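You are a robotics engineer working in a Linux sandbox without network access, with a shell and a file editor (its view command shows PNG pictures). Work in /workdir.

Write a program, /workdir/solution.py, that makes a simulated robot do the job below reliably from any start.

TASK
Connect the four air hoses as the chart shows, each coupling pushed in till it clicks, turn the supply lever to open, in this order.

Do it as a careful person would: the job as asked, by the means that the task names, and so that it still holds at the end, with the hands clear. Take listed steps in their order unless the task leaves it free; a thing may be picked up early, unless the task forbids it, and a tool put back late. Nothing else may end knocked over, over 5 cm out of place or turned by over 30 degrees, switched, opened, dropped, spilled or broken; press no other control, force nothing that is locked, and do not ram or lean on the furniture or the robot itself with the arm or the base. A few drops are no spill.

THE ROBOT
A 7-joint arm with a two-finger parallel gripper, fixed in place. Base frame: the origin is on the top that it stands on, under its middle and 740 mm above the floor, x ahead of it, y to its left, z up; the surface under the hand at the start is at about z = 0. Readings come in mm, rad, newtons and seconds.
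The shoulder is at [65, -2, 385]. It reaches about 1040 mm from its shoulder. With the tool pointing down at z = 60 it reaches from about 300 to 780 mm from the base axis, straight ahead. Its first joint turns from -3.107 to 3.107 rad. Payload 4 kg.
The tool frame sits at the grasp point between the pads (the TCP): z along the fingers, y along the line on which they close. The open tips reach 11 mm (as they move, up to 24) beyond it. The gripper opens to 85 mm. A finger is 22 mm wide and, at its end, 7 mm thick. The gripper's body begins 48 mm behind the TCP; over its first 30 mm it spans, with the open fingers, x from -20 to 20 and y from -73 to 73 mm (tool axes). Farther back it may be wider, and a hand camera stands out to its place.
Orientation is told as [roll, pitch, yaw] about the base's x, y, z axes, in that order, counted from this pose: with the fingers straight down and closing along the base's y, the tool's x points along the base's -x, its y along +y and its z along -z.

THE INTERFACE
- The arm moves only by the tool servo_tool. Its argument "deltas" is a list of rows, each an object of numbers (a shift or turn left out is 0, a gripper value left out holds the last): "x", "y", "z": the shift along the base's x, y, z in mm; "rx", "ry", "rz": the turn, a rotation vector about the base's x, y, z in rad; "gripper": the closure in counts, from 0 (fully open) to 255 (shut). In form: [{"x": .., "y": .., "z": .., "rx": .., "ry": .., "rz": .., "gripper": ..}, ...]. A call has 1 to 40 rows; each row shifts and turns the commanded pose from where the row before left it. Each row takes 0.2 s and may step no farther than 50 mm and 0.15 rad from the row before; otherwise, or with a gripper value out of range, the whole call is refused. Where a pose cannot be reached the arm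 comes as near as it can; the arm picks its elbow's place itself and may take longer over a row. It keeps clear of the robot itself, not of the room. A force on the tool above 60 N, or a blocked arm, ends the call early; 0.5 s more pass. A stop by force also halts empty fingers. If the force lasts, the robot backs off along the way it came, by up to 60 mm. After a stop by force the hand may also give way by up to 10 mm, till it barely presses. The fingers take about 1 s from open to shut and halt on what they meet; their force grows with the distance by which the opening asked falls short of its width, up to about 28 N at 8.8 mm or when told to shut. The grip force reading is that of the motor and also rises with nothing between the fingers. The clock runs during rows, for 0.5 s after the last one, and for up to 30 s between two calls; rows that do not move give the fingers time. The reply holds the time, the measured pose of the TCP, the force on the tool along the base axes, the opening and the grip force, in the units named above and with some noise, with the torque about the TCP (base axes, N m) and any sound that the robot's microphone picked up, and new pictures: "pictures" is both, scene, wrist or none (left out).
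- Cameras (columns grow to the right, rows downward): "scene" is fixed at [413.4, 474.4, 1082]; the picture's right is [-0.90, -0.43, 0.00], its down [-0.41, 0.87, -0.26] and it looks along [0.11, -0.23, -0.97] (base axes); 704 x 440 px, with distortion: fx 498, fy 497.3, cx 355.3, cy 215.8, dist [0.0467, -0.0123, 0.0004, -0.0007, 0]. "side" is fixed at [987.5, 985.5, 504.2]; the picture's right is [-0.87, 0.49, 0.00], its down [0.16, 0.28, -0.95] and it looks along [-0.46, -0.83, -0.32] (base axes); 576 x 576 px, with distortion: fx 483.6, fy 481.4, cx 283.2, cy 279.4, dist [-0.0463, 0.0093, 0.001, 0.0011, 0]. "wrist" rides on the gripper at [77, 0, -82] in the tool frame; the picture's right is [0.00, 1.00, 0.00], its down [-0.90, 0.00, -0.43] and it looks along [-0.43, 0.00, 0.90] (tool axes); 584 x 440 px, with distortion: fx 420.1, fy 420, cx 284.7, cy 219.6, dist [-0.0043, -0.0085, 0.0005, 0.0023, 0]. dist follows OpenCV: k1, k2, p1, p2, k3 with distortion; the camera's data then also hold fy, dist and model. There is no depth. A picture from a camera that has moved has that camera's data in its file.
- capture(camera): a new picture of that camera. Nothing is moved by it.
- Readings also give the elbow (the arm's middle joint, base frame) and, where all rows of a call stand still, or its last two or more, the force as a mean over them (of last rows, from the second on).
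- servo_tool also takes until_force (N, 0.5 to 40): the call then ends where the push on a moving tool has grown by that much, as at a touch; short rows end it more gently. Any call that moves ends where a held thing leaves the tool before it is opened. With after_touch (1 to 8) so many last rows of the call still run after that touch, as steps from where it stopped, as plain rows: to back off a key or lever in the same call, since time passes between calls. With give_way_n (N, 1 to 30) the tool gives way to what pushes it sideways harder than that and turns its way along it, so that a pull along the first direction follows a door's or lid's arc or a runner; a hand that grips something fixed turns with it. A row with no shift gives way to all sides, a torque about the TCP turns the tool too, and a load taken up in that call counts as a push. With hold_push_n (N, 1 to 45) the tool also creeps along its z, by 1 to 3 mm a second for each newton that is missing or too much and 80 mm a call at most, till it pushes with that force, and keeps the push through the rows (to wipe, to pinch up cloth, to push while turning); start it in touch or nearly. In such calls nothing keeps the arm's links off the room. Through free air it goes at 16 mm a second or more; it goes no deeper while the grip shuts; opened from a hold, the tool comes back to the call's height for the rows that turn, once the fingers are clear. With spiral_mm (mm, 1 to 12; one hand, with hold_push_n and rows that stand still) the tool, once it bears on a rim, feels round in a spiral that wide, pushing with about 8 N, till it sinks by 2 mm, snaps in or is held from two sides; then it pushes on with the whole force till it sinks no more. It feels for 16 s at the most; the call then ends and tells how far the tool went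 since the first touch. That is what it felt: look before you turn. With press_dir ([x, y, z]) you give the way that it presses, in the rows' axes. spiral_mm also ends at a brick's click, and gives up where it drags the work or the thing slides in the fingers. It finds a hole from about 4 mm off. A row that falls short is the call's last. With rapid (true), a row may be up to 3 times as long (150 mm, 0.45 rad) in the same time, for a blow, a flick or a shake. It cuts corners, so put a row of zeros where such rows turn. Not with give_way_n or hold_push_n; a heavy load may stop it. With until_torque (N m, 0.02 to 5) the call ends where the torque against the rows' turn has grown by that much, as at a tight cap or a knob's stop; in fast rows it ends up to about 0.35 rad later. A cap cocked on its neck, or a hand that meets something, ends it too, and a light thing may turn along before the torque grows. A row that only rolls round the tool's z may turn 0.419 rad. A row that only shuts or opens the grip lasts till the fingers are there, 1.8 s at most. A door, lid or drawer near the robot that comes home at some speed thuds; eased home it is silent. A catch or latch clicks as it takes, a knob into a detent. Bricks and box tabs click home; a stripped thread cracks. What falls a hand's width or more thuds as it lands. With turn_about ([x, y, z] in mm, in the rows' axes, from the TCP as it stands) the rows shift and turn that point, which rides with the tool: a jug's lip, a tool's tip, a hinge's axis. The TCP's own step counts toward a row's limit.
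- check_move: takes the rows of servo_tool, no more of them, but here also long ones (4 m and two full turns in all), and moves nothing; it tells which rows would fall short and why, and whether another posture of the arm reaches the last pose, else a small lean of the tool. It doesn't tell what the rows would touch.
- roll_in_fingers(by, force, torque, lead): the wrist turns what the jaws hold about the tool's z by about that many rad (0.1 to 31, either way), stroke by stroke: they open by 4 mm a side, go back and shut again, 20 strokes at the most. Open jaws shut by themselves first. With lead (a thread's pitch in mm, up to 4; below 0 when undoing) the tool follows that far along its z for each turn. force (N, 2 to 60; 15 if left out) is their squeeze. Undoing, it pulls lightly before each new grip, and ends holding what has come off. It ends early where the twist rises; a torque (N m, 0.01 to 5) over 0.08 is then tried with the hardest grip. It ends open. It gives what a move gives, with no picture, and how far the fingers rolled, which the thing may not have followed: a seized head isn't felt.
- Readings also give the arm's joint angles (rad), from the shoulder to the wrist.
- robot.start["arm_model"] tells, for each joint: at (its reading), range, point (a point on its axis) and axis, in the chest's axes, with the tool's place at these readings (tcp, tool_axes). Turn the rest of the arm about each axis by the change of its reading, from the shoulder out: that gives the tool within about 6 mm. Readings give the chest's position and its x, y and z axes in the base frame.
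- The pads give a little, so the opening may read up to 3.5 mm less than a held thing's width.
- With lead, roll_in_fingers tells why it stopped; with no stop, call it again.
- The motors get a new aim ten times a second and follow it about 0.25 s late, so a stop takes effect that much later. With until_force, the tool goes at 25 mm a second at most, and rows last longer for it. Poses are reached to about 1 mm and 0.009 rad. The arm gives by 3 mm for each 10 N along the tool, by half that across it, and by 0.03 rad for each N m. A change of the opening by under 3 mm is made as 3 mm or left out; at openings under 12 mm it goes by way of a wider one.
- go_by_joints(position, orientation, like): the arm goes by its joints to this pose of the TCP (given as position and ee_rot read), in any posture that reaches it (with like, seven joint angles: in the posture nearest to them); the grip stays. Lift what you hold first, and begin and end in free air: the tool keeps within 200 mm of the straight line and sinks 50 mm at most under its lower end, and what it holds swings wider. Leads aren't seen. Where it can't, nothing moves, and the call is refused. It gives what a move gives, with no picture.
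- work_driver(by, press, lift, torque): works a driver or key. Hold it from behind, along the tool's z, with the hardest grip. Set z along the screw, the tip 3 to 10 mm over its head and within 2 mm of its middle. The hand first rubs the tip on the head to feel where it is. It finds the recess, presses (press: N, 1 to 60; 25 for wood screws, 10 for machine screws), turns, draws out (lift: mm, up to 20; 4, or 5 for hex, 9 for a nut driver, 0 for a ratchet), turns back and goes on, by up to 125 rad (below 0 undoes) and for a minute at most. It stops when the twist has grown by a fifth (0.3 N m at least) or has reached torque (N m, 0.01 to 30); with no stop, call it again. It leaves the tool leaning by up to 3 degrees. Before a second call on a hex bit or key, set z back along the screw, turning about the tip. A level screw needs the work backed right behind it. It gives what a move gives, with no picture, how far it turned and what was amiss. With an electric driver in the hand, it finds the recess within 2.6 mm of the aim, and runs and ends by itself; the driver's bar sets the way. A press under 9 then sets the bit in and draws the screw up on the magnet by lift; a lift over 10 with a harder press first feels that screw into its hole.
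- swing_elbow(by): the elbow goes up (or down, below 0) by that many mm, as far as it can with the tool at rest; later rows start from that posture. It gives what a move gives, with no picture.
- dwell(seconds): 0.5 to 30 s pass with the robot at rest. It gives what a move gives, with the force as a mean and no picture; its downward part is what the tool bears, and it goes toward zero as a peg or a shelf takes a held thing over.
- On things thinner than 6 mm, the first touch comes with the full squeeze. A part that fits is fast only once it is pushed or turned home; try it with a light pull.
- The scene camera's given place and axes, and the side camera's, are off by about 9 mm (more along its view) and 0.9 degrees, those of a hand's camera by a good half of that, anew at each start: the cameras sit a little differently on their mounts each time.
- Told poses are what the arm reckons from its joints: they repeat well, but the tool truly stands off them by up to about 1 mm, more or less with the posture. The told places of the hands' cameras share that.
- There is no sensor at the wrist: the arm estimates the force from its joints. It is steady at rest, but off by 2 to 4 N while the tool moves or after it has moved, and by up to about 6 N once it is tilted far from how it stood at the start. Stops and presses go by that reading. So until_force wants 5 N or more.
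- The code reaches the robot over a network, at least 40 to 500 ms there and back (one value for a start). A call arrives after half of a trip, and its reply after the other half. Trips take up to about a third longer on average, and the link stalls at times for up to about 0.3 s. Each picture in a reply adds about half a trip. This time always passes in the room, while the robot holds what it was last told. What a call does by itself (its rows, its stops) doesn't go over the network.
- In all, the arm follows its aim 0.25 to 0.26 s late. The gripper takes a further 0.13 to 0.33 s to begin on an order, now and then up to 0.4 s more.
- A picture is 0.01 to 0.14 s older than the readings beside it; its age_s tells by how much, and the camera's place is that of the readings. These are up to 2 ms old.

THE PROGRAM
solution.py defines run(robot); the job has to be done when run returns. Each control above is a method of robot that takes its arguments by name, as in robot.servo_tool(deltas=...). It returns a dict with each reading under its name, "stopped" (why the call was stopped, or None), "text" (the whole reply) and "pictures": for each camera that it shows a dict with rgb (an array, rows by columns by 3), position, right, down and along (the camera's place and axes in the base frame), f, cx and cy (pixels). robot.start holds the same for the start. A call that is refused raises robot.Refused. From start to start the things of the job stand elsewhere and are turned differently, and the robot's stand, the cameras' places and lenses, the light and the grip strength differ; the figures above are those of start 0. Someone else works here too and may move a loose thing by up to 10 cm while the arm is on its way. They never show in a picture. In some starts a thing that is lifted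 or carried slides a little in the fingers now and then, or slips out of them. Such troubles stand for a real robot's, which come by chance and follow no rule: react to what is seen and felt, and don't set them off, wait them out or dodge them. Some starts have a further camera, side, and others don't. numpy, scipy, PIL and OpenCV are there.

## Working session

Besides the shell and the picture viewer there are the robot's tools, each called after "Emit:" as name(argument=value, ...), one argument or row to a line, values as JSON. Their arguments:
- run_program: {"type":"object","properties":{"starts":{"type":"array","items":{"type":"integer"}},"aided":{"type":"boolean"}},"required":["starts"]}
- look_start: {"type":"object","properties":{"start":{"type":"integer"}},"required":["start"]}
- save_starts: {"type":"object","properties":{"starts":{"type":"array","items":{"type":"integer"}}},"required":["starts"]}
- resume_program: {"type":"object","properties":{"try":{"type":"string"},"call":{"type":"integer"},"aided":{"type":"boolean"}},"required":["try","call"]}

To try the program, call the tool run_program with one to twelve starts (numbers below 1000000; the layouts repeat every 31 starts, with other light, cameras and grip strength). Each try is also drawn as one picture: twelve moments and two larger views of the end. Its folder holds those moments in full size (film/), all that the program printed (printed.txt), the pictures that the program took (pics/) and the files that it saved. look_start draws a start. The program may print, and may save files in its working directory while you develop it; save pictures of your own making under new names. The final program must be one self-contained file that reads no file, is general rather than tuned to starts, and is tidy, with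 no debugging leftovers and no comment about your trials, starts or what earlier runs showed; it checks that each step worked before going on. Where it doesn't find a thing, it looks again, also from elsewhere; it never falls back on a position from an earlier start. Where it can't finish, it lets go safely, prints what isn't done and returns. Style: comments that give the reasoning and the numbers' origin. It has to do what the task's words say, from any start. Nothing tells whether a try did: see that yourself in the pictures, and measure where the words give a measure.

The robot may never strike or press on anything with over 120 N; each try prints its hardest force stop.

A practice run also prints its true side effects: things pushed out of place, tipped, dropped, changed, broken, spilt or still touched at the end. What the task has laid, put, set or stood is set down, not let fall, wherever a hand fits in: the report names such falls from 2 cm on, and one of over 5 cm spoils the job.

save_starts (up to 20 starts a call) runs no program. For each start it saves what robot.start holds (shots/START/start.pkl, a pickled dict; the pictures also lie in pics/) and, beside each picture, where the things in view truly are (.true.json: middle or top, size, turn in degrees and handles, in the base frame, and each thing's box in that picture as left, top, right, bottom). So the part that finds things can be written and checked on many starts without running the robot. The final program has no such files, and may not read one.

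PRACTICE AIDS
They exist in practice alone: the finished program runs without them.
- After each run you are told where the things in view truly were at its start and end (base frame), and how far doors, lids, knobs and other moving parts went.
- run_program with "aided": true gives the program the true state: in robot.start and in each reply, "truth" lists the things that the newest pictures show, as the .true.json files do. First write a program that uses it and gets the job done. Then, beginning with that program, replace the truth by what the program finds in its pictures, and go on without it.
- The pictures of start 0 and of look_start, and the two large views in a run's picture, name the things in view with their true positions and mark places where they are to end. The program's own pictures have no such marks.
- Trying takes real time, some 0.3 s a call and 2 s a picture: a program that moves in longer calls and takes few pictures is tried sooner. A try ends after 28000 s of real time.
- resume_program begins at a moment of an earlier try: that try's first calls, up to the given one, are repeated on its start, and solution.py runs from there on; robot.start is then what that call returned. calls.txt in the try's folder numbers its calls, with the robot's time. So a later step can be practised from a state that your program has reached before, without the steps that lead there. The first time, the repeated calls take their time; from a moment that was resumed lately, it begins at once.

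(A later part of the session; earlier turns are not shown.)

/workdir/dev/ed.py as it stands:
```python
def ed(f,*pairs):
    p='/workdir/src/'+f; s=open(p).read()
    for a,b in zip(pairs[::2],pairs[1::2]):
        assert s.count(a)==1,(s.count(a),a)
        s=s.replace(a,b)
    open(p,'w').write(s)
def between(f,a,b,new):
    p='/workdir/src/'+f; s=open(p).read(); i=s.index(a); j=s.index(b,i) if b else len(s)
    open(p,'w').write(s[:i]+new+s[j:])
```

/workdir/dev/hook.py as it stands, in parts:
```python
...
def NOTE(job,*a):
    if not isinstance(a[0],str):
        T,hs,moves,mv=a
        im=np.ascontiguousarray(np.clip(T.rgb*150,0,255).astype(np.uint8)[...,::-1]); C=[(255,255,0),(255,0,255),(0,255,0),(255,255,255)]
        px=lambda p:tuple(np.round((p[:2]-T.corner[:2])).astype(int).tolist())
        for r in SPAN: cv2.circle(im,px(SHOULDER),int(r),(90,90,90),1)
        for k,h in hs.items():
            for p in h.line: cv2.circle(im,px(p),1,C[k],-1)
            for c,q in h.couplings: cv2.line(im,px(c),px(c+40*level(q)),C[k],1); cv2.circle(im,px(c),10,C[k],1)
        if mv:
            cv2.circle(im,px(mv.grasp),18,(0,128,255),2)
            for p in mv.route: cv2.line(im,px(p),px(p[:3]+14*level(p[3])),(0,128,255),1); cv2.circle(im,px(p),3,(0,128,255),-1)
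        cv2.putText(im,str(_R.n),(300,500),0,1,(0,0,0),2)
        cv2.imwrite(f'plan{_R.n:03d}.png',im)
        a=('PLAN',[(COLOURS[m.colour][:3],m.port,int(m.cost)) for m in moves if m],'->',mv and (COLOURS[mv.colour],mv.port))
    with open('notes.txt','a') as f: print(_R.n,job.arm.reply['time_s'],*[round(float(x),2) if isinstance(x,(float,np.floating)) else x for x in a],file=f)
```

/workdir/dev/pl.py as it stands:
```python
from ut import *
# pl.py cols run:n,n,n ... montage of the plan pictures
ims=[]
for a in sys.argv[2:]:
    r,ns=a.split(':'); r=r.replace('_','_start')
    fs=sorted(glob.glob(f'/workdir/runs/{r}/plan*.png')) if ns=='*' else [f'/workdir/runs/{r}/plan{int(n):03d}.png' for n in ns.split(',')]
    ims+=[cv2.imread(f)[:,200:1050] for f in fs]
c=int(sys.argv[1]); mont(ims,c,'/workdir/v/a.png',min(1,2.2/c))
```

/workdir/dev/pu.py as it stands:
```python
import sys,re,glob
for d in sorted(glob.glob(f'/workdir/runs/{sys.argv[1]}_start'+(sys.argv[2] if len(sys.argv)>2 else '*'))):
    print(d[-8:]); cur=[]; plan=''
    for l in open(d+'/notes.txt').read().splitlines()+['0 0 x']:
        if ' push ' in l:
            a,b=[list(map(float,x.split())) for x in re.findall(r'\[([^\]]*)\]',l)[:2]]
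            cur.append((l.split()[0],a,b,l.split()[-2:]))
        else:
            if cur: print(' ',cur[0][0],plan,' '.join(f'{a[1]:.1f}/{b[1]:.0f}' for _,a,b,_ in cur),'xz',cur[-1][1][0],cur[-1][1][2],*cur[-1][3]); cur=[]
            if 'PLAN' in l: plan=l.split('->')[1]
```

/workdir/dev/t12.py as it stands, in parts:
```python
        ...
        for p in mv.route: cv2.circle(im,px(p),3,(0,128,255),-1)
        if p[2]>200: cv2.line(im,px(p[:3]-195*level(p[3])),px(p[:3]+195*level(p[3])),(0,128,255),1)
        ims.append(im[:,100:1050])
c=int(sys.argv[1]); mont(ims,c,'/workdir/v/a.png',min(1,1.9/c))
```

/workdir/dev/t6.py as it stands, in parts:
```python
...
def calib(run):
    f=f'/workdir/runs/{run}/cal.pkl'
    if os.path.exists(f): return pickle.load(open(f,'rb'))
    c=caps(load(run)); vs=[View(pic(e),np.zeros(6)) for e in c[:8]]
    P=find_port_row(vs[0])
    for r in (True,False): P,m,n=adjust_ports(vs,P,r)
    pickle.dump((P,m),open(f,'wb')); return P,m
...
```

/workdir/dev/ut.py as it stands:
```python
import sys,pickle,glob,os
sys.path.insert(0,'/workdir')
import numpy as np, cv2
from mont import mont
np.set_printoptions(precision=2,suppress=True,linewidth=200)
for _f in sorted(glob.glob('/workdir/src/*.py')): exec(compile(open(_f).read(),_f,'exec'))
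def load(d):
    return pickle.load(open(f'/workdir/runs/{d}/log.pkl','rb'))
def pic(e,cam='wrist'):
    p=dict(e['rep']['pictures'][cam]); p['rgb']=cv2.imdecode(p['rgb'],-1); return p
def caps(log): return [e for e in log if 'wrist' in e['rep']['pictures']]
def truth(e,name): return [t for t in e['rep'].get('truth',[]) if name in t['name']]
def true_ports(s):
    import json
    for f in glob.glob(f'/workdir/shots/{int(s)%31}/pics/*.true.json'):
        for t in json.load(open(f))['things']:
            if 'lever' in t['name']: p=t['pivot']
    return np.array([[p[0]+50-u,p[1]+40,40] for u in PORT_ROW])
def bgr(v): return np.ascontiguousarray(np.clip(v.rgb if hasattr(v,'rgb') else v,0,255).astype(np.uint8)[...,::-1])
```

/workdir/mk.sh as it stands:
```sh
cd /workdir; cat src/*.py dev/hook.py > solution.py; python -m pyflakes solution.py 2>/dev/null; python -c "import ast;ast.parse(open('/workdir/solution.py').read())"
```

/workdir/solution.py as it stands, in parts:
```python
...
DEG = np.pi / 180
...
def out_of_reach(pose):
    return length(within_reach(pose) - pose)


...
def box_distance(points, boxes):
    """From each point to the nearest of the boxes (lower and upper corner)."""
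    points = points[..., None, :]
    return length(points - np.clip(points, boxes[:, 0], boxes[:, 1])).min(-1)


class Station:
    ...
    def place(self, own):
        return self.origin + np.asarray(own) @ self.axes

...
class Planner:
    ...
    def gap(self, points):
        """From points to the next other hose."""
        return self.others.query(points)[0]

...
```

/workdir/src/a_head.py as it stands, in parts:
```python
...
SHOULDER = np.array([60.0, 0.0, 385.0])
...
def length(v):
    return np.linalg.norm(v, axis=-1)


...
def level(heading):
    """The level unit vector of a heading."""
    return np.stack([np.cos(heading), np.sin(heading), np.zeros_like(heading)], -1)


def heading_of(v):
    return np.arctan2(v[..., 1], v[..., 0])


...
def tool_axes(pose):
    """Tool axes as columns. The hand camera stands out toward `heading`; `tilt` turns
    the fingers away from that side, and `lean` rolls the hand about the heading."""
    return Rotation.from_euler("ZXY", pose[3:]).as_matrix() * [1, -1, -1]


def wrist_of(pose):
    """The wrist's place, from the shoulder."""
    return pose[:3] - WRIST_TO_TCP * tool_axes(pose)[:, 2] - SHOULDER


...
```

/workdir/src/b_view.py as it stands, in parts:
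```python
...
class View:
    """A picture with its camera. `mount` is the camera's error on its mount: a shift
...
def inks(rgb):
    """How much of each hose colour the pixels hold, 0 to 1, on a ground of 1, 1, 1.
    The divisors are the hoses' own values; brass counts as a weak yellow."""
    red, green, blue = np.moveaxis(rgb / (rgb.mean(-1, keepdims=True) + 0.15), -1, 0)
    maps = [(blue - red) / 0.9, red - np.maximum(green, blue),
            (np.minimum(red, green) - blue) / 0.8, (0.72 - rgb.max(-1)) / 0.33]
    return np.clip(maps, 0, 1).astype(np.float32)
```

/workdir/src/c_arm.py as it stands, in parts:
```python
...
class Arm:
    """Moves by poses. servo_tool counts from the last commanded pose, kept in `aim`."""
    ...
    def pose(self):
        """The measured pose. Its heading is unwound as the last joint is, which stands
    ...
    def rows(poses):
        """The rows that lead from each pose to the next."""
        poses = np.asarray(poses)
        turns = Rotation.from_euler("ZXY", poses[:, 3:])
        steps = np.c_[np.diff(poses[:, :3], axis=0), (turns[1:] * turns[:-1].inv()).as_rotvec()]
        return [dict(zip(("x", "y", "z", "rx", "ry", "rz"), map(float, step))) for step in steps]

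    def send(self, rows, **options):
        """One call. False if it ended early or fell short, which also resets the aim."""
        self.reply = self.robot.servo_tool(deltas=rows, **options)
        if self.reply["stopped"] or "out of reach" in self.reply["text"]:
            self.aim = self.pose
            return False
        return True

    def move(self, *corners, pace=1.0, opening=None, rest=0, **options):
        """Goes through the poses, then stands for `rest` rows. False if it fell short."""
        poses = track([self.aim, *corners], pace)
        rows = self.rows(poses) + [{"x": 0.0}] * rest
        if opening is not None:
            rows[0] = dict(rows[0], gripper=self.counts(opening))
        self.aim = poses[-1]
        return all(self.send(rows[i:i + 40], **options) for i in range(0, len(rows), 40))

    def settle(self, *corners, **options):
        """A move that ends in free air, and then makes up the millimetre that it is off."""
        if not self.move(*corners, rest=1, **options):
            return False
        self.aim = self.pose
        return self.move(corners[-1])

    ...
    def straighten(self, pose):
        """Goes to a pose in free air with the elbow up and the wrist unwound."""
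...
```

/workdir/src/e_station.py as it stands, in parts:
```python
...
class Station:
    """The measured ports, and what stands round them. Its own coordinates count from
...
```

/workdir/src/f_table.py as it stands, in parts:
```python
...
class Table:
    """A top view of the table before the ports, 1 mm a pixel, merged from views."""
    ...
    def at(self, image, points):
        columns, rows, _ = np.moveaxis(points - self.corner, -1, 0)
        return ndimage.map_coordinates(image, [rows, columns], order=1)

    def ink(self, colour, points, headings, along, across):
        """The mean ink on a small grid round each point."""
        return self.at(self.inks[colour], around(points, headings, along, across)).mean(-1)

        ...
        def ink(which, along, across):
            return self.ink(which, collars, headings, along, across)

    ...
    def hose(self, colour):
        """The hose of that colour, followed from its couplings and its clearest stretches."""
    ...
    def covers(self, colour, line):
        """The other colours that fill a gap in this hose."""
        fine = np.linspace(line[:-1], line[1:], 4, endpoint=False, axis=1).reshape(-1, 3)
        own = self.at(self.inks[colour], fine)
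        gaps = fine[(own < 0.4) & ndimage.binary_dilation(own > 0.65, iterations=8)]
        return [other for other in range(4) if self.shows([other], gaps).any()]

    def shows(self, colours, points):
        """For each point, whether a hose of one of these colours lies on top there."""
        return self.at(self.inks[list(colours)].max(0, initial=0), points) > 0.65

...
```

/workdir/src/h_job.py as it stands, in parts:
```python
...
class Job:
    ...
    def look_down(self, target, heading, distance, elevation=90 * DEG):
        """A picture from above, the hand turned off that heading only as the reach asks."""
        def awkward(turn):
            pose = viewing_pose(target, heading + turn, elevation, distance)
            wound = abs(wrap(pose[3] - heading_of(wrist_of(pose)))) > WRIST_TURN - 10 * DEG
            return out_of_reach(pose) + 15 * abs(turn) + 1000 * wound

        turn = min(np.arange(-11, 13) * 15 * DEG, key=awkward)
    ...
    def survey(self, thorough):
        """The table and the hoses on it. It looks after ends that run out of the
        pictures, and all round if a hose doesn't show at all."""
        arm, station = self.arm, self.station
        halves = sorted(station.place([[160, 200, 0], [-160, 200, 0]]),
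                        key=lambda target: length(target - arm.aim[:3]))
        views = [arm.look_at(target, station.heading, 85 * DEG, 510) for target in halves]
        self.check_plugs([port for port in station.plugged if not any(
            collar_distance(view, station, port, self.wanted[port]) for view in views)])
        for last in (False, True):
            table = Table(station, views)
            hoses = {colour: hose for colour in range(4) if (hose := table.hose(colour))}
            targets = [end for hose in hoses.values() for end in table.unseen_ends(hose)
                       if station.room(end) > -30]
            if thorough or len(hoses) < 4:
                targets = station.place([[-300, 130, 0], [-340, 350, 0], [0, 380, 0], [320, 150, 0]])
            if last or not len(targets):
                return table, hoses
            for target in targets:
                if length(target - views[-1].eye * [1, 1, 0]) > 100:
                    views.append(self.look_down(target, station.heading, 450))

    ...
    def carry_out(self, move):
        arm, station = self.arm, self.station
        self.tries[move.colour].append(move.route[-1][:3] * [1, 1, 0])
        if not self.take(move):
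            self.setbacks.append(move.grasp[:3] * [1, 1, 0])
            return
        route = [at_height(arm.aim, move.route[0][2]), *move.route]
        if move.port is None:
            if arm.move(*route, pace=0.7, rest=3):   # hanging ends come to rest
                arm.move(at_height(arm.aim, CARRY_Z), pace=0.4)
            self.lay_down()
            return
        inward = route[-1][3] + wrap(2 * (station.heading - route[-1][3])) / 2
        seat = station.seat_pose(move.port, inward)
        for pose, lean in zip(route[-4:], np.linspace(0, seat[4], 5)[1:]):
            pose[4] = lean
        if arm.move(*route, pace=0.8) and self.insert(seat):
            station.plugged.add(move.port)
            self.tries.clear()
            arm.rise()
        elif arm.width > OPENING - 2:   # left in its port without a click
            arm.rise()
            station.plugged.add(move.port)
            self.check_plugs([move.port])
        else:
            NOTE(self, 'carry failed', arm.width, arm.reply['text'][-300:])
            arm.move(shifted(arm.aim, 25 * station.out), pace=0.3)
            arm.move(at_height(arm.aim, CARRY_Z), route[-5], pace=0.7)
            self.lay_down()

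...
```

View /workdir/v/a.png

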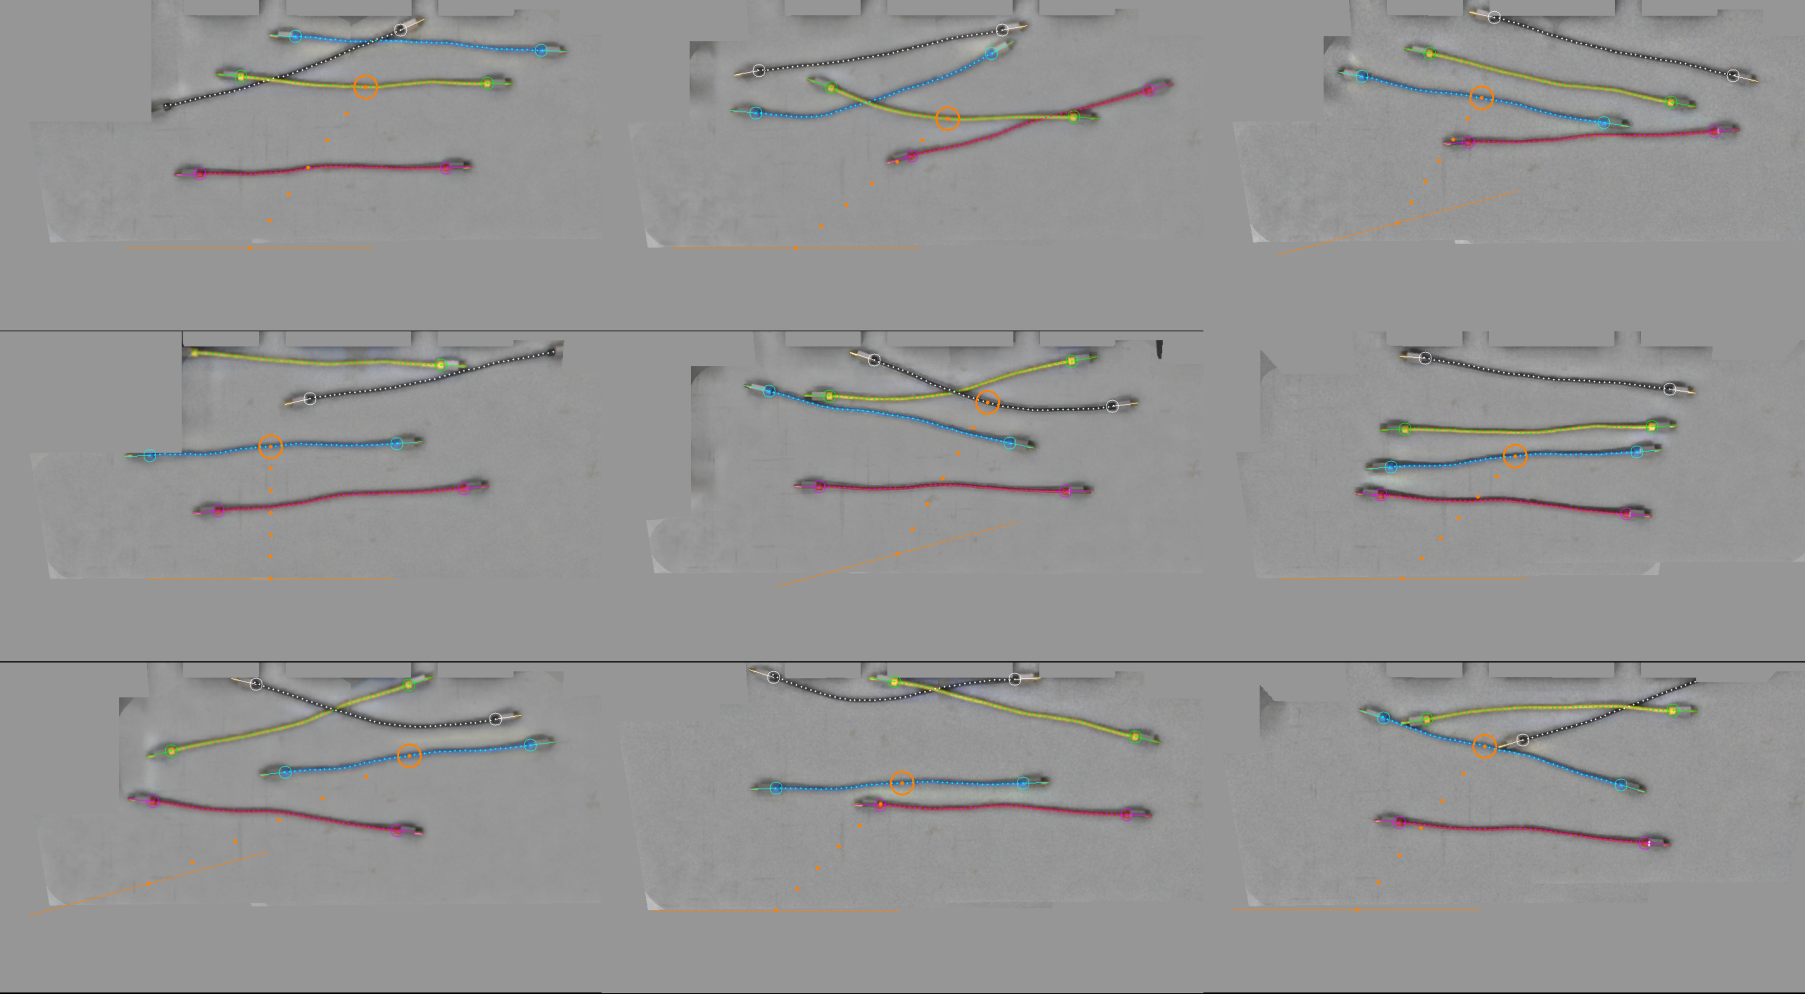

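```bash
cd /workdir/dev; python - <<'E'
from t6 import *
for r,n in (('017_start14',26),('017_start21',26),('017_start9',26),('016_start1',24)):
    P,m=calib(r); S=Station(P); log=load(r)
    T=Table(S,[View(pic(log[i]),m) for i in (n-3,n-1)]); hs=[T.hose(k) for k in range(4)]
    F=[np.linspace(h.line[:-1],h.line[1:],4,endpoint=False,axis=1).reshape(-1,3) for h in hs]
    for a,b in itertools.combinations(range(4),2):
        D=cdist(F[a],F[b]); i,j=np.unravel_index(D.argmin(),D.shape)
        if D.min()<3: print(r,'BRYK'[a],'BRYK'[b],T.at(T.inks[a],F[a][i-1:i+2]),T.at(T.inks[b],F[b][j-1:j+2]),np.array([T.at(T.rgb[...,c],F[a][i:i+1])[0] for c in range(3)]))
for d in sorted(glob.glob('/workdir/runs/017*')):
    log=load(os.path.basename(d)); o=[]
    for e in log:
        r=e['rep']
        if 'elbow' in r:
            a=Arm.__new__(Arm); a.reply=r; w=wrist_of(a.pose); el=np.array(r['elbow'])-SHOULDER
            o.append((el@level(heading_of(w)+np.pi/2),el[1]))
    o=np.array(o); print(d[-7:],np.percentile(o[:,0],[0,10,50,90,100]).round(),o[:,1].min(),np.abs(np.diff(o[:,0])).max().round(),sum(e['name']=='go_by_joints' for e in log))
E
```

```text
017_start14 B Y [0. 0. 0.] [0.64 0.64 0.64] [1.23 1.11 0.55]
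017_start14 R Y [0.14 0.13 0.14] [0.66 0.65 0.66] [1.22 1.08 0.5 ]
017_start21 Y K [0.07 0.09 0.25] [0.41 0.64 0.58] [0.44 0.41 0.38]
017_start9 B K [0.16 0.07 0.05] [0.65 0.74 0.51] [0.45 0.45 0.48]
017_start9 Y K [0.71 0.69 0.66] [0. 0. 0.] [1.31 1.16 0.52]
016_start1 B K [0.42 0.27 0.15] [0.22 0.28 0.44] [0.35 0.41 0.5 ]
start14 [-139.  -39.    2.  101.  205.] -56.1 200.0 16
start15 [-105.  -22.   34.  101.  215.] -135.1 207.0 5
start16 [-202. -123.   10.   94.  231.] -117.0 245.0 8
start17 [-143.  -82.    4.   98.  237.] -219.9 231.0 10
start19 [-153.  -42.   31.   86.  196.] -184.9 187.0 4
start21 [-194.  -48.   15.  112.  298.] -233.0 277.0 13
start26 [-97. -48.  11.  74. 195.] -89.0 186.0 3
start27 [-267.  -93.   -6.   81.  181.] -29.0 165.0 5
_start3 [-127.  -49.   16.  114.  198.] -131.0 193.0 4
_start9 [-148.  -76.   -6.   72.  250.] -118.1 254.0 40
```

```bash
cd /workdir/dev; python - <<'E'
from ed import *
between('f_table.py','        own = self.at(self.inks[colour], fine)','    def shows','''        ink = np.array([self.at(ink, fine) for ink in self.inks])
        # A raised stretch may be traced beside where it shows: that makes no gap.
        traced = ndimage.binary_dilation(ink[colour] > 0.6, iterations=8)
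        return set(ink.argmax(0)[traced & (ink.max(0) > 0.42)].tolist()) - {colour}

''')
between('c_arm.py','        return all(self.send(rows[i:i + 40]','    def settle','''        batch = 40 if options else min(int(8 / pace), 40)
        for i in range(0, len(poses) - 1, batch):
            if len(poses) > 3 and pace > 0.5 and not options:
                self.tuck_elbow()
            if not self.send(rows[i:i + batch + rest * (i + batch >= len(poses) - 1)], **options):
                return False
        return True

    def tuck_elbow(self):
        """The arm shares each turn of the hand with its elbow, which so wanders aside
        by some 70 mm a radian and would meet the wall. At its highest it is back in line."""
        aside = level(heading_of(wrist_of(self.pose)) + 90 * DEG)
        if abs((self.reply["elbow"] - SHOULDER) @ aside) > 60:
            self.reply = self.robot.swing_elbow(by=300)

''')
ed('c_arm.py','batch = 40 if options else min(int(8 / pace), 40)','batch = 30 if options else min(int(8 / pace), 30)')
ed('h_job.py','''            return out_of_reach(pose) + 15 * abs(turn) + 1000 * wound
''','''            near_mast = max(0, 130 - box_distance(pose[:3] * [1, 1, 0], Station.FOOT))
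            return out_of_reach(pose) + near_mast + 15 * abs(turn) + 1000 * wound
''','''        for last in (False, True):
''','''        views.append(self.look_down(station.place([-200, 400, 0]), station.heading, 500))
        for last in (False, True):
''','[[-300, 130, 0], [-340, 350, 0], [0, 380, 0], [320, 150, 0]]','[[-420, 400, 0], [-300, 130, 0], [100, 380, 0], [320, 150, 0]]')
E
cd ..; cat src/*.py > solution.py; cat >> solution.py <<'E'
def run(robot):
    arm=Arm(robot); arm.straighten(np.array([450,300,300,0,0,0.])); tuck=arm.tuck_elbow
    def off(): return round((arm.reply["elbow"] - SHOULDER) @ level(heading_of(wrist_of(arm.pose)) + 90 * DEG))
    def t():
        a,p,t0=off(),arm.pose,arm.reply['time_s']
        try: tuck()
        except robot.Refused as e: print('refused',e)
        if arm.reply['time_s']>t0: print(a,off(),np.round(arm.pose-p,2),round(arm.reply['time_s']-t0,1),arm.reply['stopped'])
    arm.tuck_elbow=t
    for p in ([450,300,150,2.8,0,0],[250,400,150,-1.2,0,0],[720,200,150,1.5,0,0],[300,200,420,-1,0,0],[300,250,420,2.5,0,0],[500,250,150,2.5,0,0]):
        print(arm.move(np.array(p,float),rest=1),off(),np.round(arm.pose-p,2))
    print(robot.swing_elbow(by=300)['text'][:200])
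E
```

```text
(no output)
```

Emit:
run_program(
  starts=[0],
  aided=true,
)

```text
start 0: the program ran to its end; ended at 55 s after 26 calls; force stops 0; side effects: none; picture: runs/019_start0/film.png
truly, at the start (base frame, mm): blue air hose middle [549.0, 205.0, 3.0]; blue hose coupling middle [761.0, 194.0, 7.0], turned -93.0 degrees; blue hose coupling middle [337.0, 220.0, 7.0], turned -93.0 degrees; black air hose middle [428.0, 171.0, 3.0]; black hose coupling middle [640.0, 169.0, 7.0], turned -90.0 degrees; black hose coupling middle [215.0, 168.0, 7.0], turned -90.0 degrees; red air hose middle [511.0, 327.0, 3.0]; red hose coupling middle [724.0, 328.0, 7.0], turned -90.0 degrees; red hose coupling middle [299.0, 330.0, 7.0], turned -90.0 degrees; yellow air hose middle [459.0, 245.0, 3.0]; yellow hose coupling middle [672.0, 237.0, 7.0], turned -92.0 degrees; yellow hose coupling middle [247.0, 250.0, 7.0], turned -92.0 degrees; supply lever middle [421.0, 70.0, 108.0], turned to 0.0 degrees (shut 0.0, open 90.0)
truly, at the end (base frame, mm): blue air hose middle [549.0, 205.0, 3.0]; blue hose coupling middle [761.0, 194.0, 7.0], turned -93.0 degrees; blue hose coupling middle [337.0, 220.0, 7.0], turned -93.0 degrees; black air hose middle [428.0, 171.0, 3.0]; black hose coupling middle [640.0, 169.0, 7.0], turned -90.0 degrees; black hose coupling middle [215.0, 168.0, 7.0], turned -90.0 degrees; red air hose middle [511.0, 327.0, 3.0]; red hose coupling middle [724.0, 328.0, 7.0], turned -90.0 degrees; red hose coupling middle [299.0, 330.0, 7.0], turned -90.0 degrees; yellow air hose middle [459.0, 245.0, 3.0]; yellow hose coupling middle [672.0, 237.0, 7.0], turned -92.0 degrees; yellow hose coupling middle [247.0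, 250.0, 7.0], turned -92.0 degrees; supply lever middle [421.0, 70.0, 108.0], turned to 0.0 degrees (shut 0.0, open 90.0); piping chart middle [827.0, -14.0, 133.0], turned -165.0 degrees
truly, parts that move: supply lever turns from 0 (shut) to 90 (open) degrees: 0 at the start, 0 to 0 on the way, 0 at the end
-99 -44 [ 0.  -0.2 -0.1 -0.  -0.  -0. ] 1.6 None
True -73 [-0.5  0.5 -0.5 -0.   0.  -0. ]
-73 -43 [ 0.4 -0.3  0.4 -0.   0.   0. ] 1.3 None
68 47 [0.3 0.3 0.1 0.  0.  0. ] 1.3 None
101 38 [0.2 0.2 0.  0.  0.  0. ] 1.7 None
True 74 [ 0.2 -0.9 -0.1 -0.  -0.  -0. ]
74 45 [-0.2 -0.5  0.3  0.  -0.   0. ] 1.3 None
True -53 [-0.8 -1.4 -0.5 -0.   0.  -0. ]
True -6 [ 0.   -1.5  -0.2   0.   -0.   -0.01]
True -20 [ 0.7 -1.5  0.3 -0.  -0.  -0. ]
True -47 [ 0.3 -1.5 -1.  -0.  -0.  -0. ]
time_s: 54.6
position: [500.2, 248.6, 149.3]
ee_rot: [0.003, 0.002, -0.644]
wrist_force: [1.9, 0.1, 1.0]
wrist_torque: [0.05, 0.4, 0.09]
gripper_width: 85.1
finger_force: 0.1
joint angles: [0.374, 0.7
```

```bash
cd /workdir/dev; sh ../mk.sh; awk '($1>=90 && $1<=132) || ($1>=499 && $1<=520)' ../runs/017_start17/notes.txt | grep -E "^[0-9]+ " | cut -c1-100; python pu.py 017 17 | grep -o "xz.*snap" | tr '\n' ' '; python pl.py 2 017_17:90,499,540,628
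```

```text
90 150.3 PLAN [('blu', 2, -56), ('red', 6, 323), ('yel', None, 206), ('bla', None, 255)] -> ('blue',
92 155.5 confirm [0.9 0.3 0. ] 0.01 0.0 82.5
97 162.7 grip 11.6 [ 0.2 -0.4  0.  -0.   0.   0. ] [-0.6 -0.2  1.3]
102 173.2 push [-0.6 13.5  0.9] [ 0.4 13.9 -0.6] 11.6 None
103 174.4 push [-0.2 13.5  0.7] [ 0.  18.  -0.3] 11.6 None
104 175.2 miss
109 180.7 push [ 0.  13.4 -3.2] [-0.3 14.  -0.1] 11.6 None
110 181.9 push [ 0.1 13.3 -3.2] [-1.4 17.9  0. ] 11.6 None
111 182.8 miss
116 188.5 push [ 0.2 13.4  3.8] [-0.7 14.5 -0.3] 11.6 None
117 189.8 push [-0.1 13.2  4.1] [ 0.5 17.7 -0.5] 11.6 None
118 190.6 miss
123 197.0 push [-0.8 13.3 -7.8] [-0.9 14.4 -1.2] 11.6 None
124 198.2 push [-1.2 13.2 -7.6] [-0.1 18.2 -0.9] 11.6 None
125 199.1 miss
126 199.9 carry failed 11.6 0, 0.11]
499 809.4 PLAN [('bla', 4, 273)] -> ('black', 4)
501 815.3 confirm [ 0.8 -0.9  0. ] 0.48 0.0 172.54
506 822.2 grip 11.6 [-0.4 -0.1 -0.6  0.   0.  -0. ] [-0.6 -0.5  1.1]
511 834.9 push [-0.4 15.9 -0.2] [-0.5 17.9 -0.3] 11.6 None
512 835.7 miss
517 841.4 push [-0.1 15.6 -2.8] [-1.  18.5  0.5] 11.6 None
518 842.4 miss
xz 0.6 0.2 11.6 snap xz 1.2 0.0 11.6 snap xz 0.1 -0.1 11.6 snap xz 0.8 -0.2 11.6 snap xz 1.0 -0.5 11.6 snap xz 0.6 -0.0 11.6 snap xz 0.7 0.1 11.6 snap xz 1.3 -1.0 11.1 snap xz 1.1 -0.1 11.6 snap 
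```

View /workdir/v/a.png

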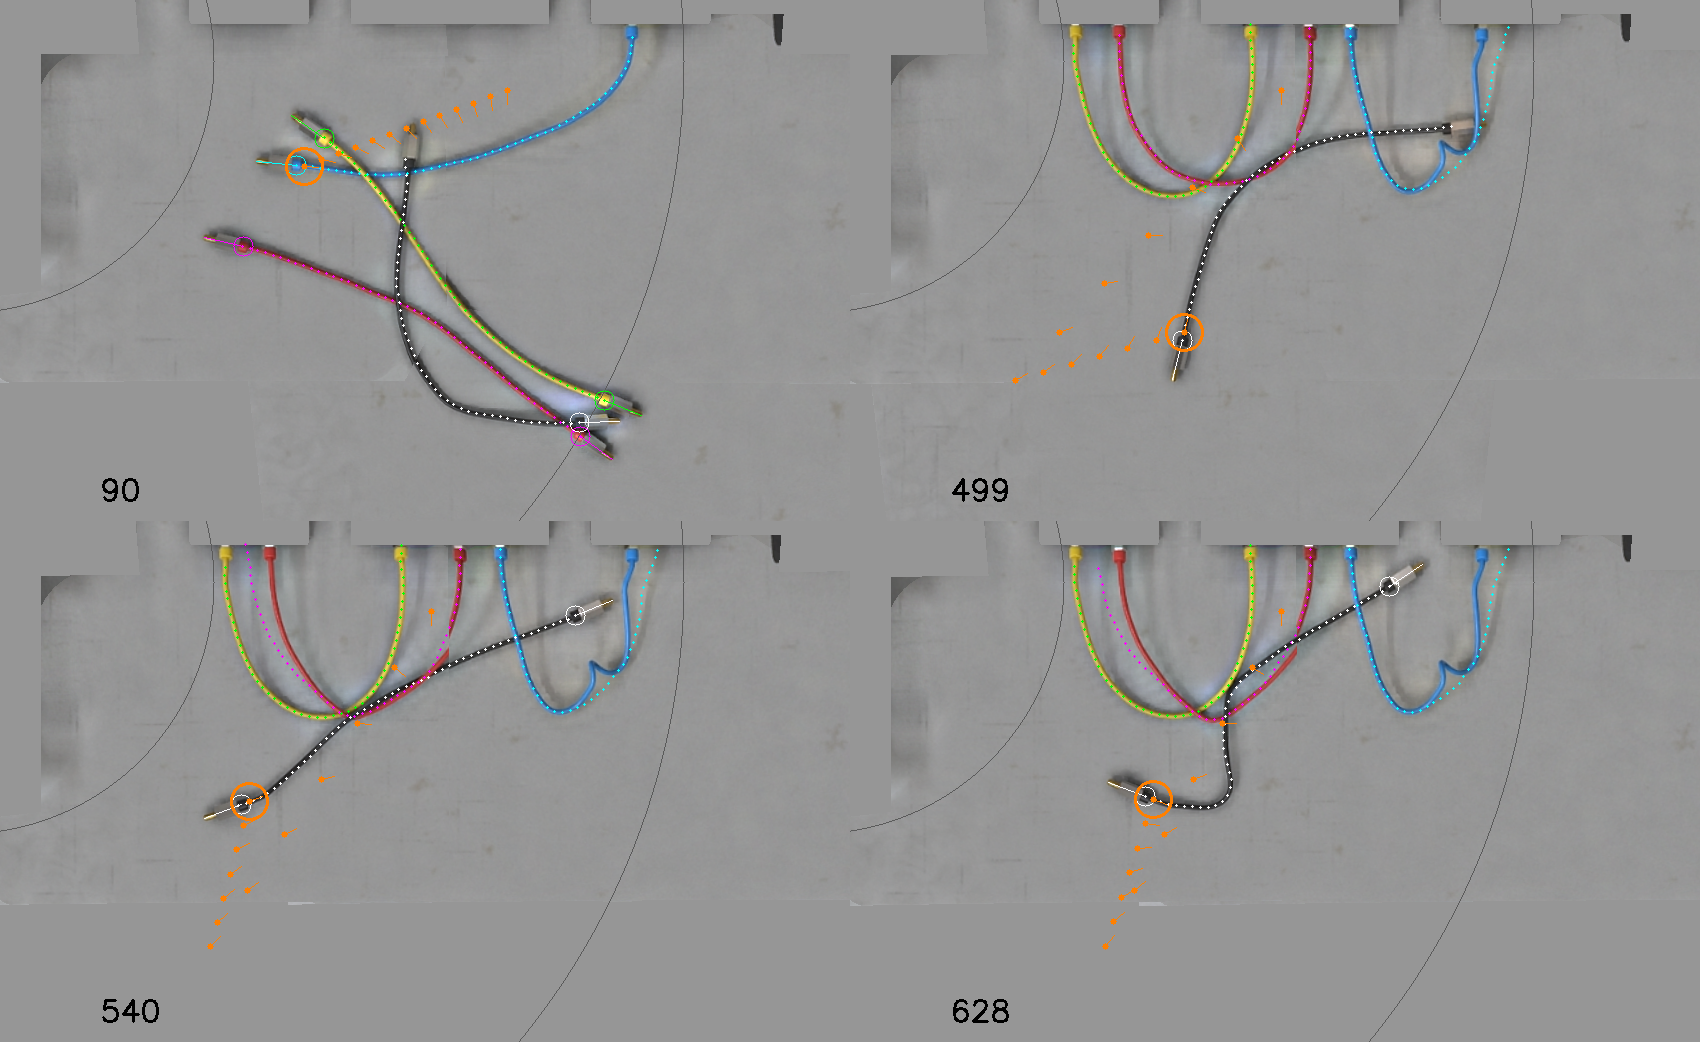

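```bash
cd /workdir/dev; python - <<'E'
s=open('hook.py').read()
s=s.replace("    with open('notes.txt','a')","""    if a[0]=='miss':
        r=_R.capture(camera='wrist'); p=job.arm.pose
        a=(*a,[tool_axes(p).T@(np.array(t['centre'])-p[:3]) for t in r.get('truth',[]) if 'coupling' in t['name'] and length(np.array(t['centre'])-p[:3])<40])
    with open('notes.txt','a')""")
s=s.replace("        cv2.putText(im,str(_R.n)","            if p[2]>200: cv2.line(im,px(p[:3]-195*level(p[3])),px(p[:3]+195*level(p[3])),(0,128,255),1)\n        cv2.putText(im,str(_R.n)")
open('hook.py','w').write(s)
from ed import *
ed('h_job.py',"arm.width, arm.reply['text'][-300:])","arm.width, arm.reply['stopped'])")
E
sed -i 's/\[:,200:1050\]/[:,80:1030]/; s/2.2\/c/1.9\/c/' pl.py; sh ../mk.sh; python t12.py 3 017_14:26 017_21:26
```

```text
017_start14 26 0.7 [('B', 'Y', 1, 1, None, 1518), ('R', 'Y', 1, 1, None, 1621), ('Y', '', 1, 1, None, 602), ('K', '', 1, 1, None, 602)]
017_start21 26 0.8 [('B', '', 1, 1, None, 611), ('R', '', 1, 0, None, 1202), ('Y', 'K', 1, 1, None, 1511), ('K', '', 1, 1, None, 611)]
```

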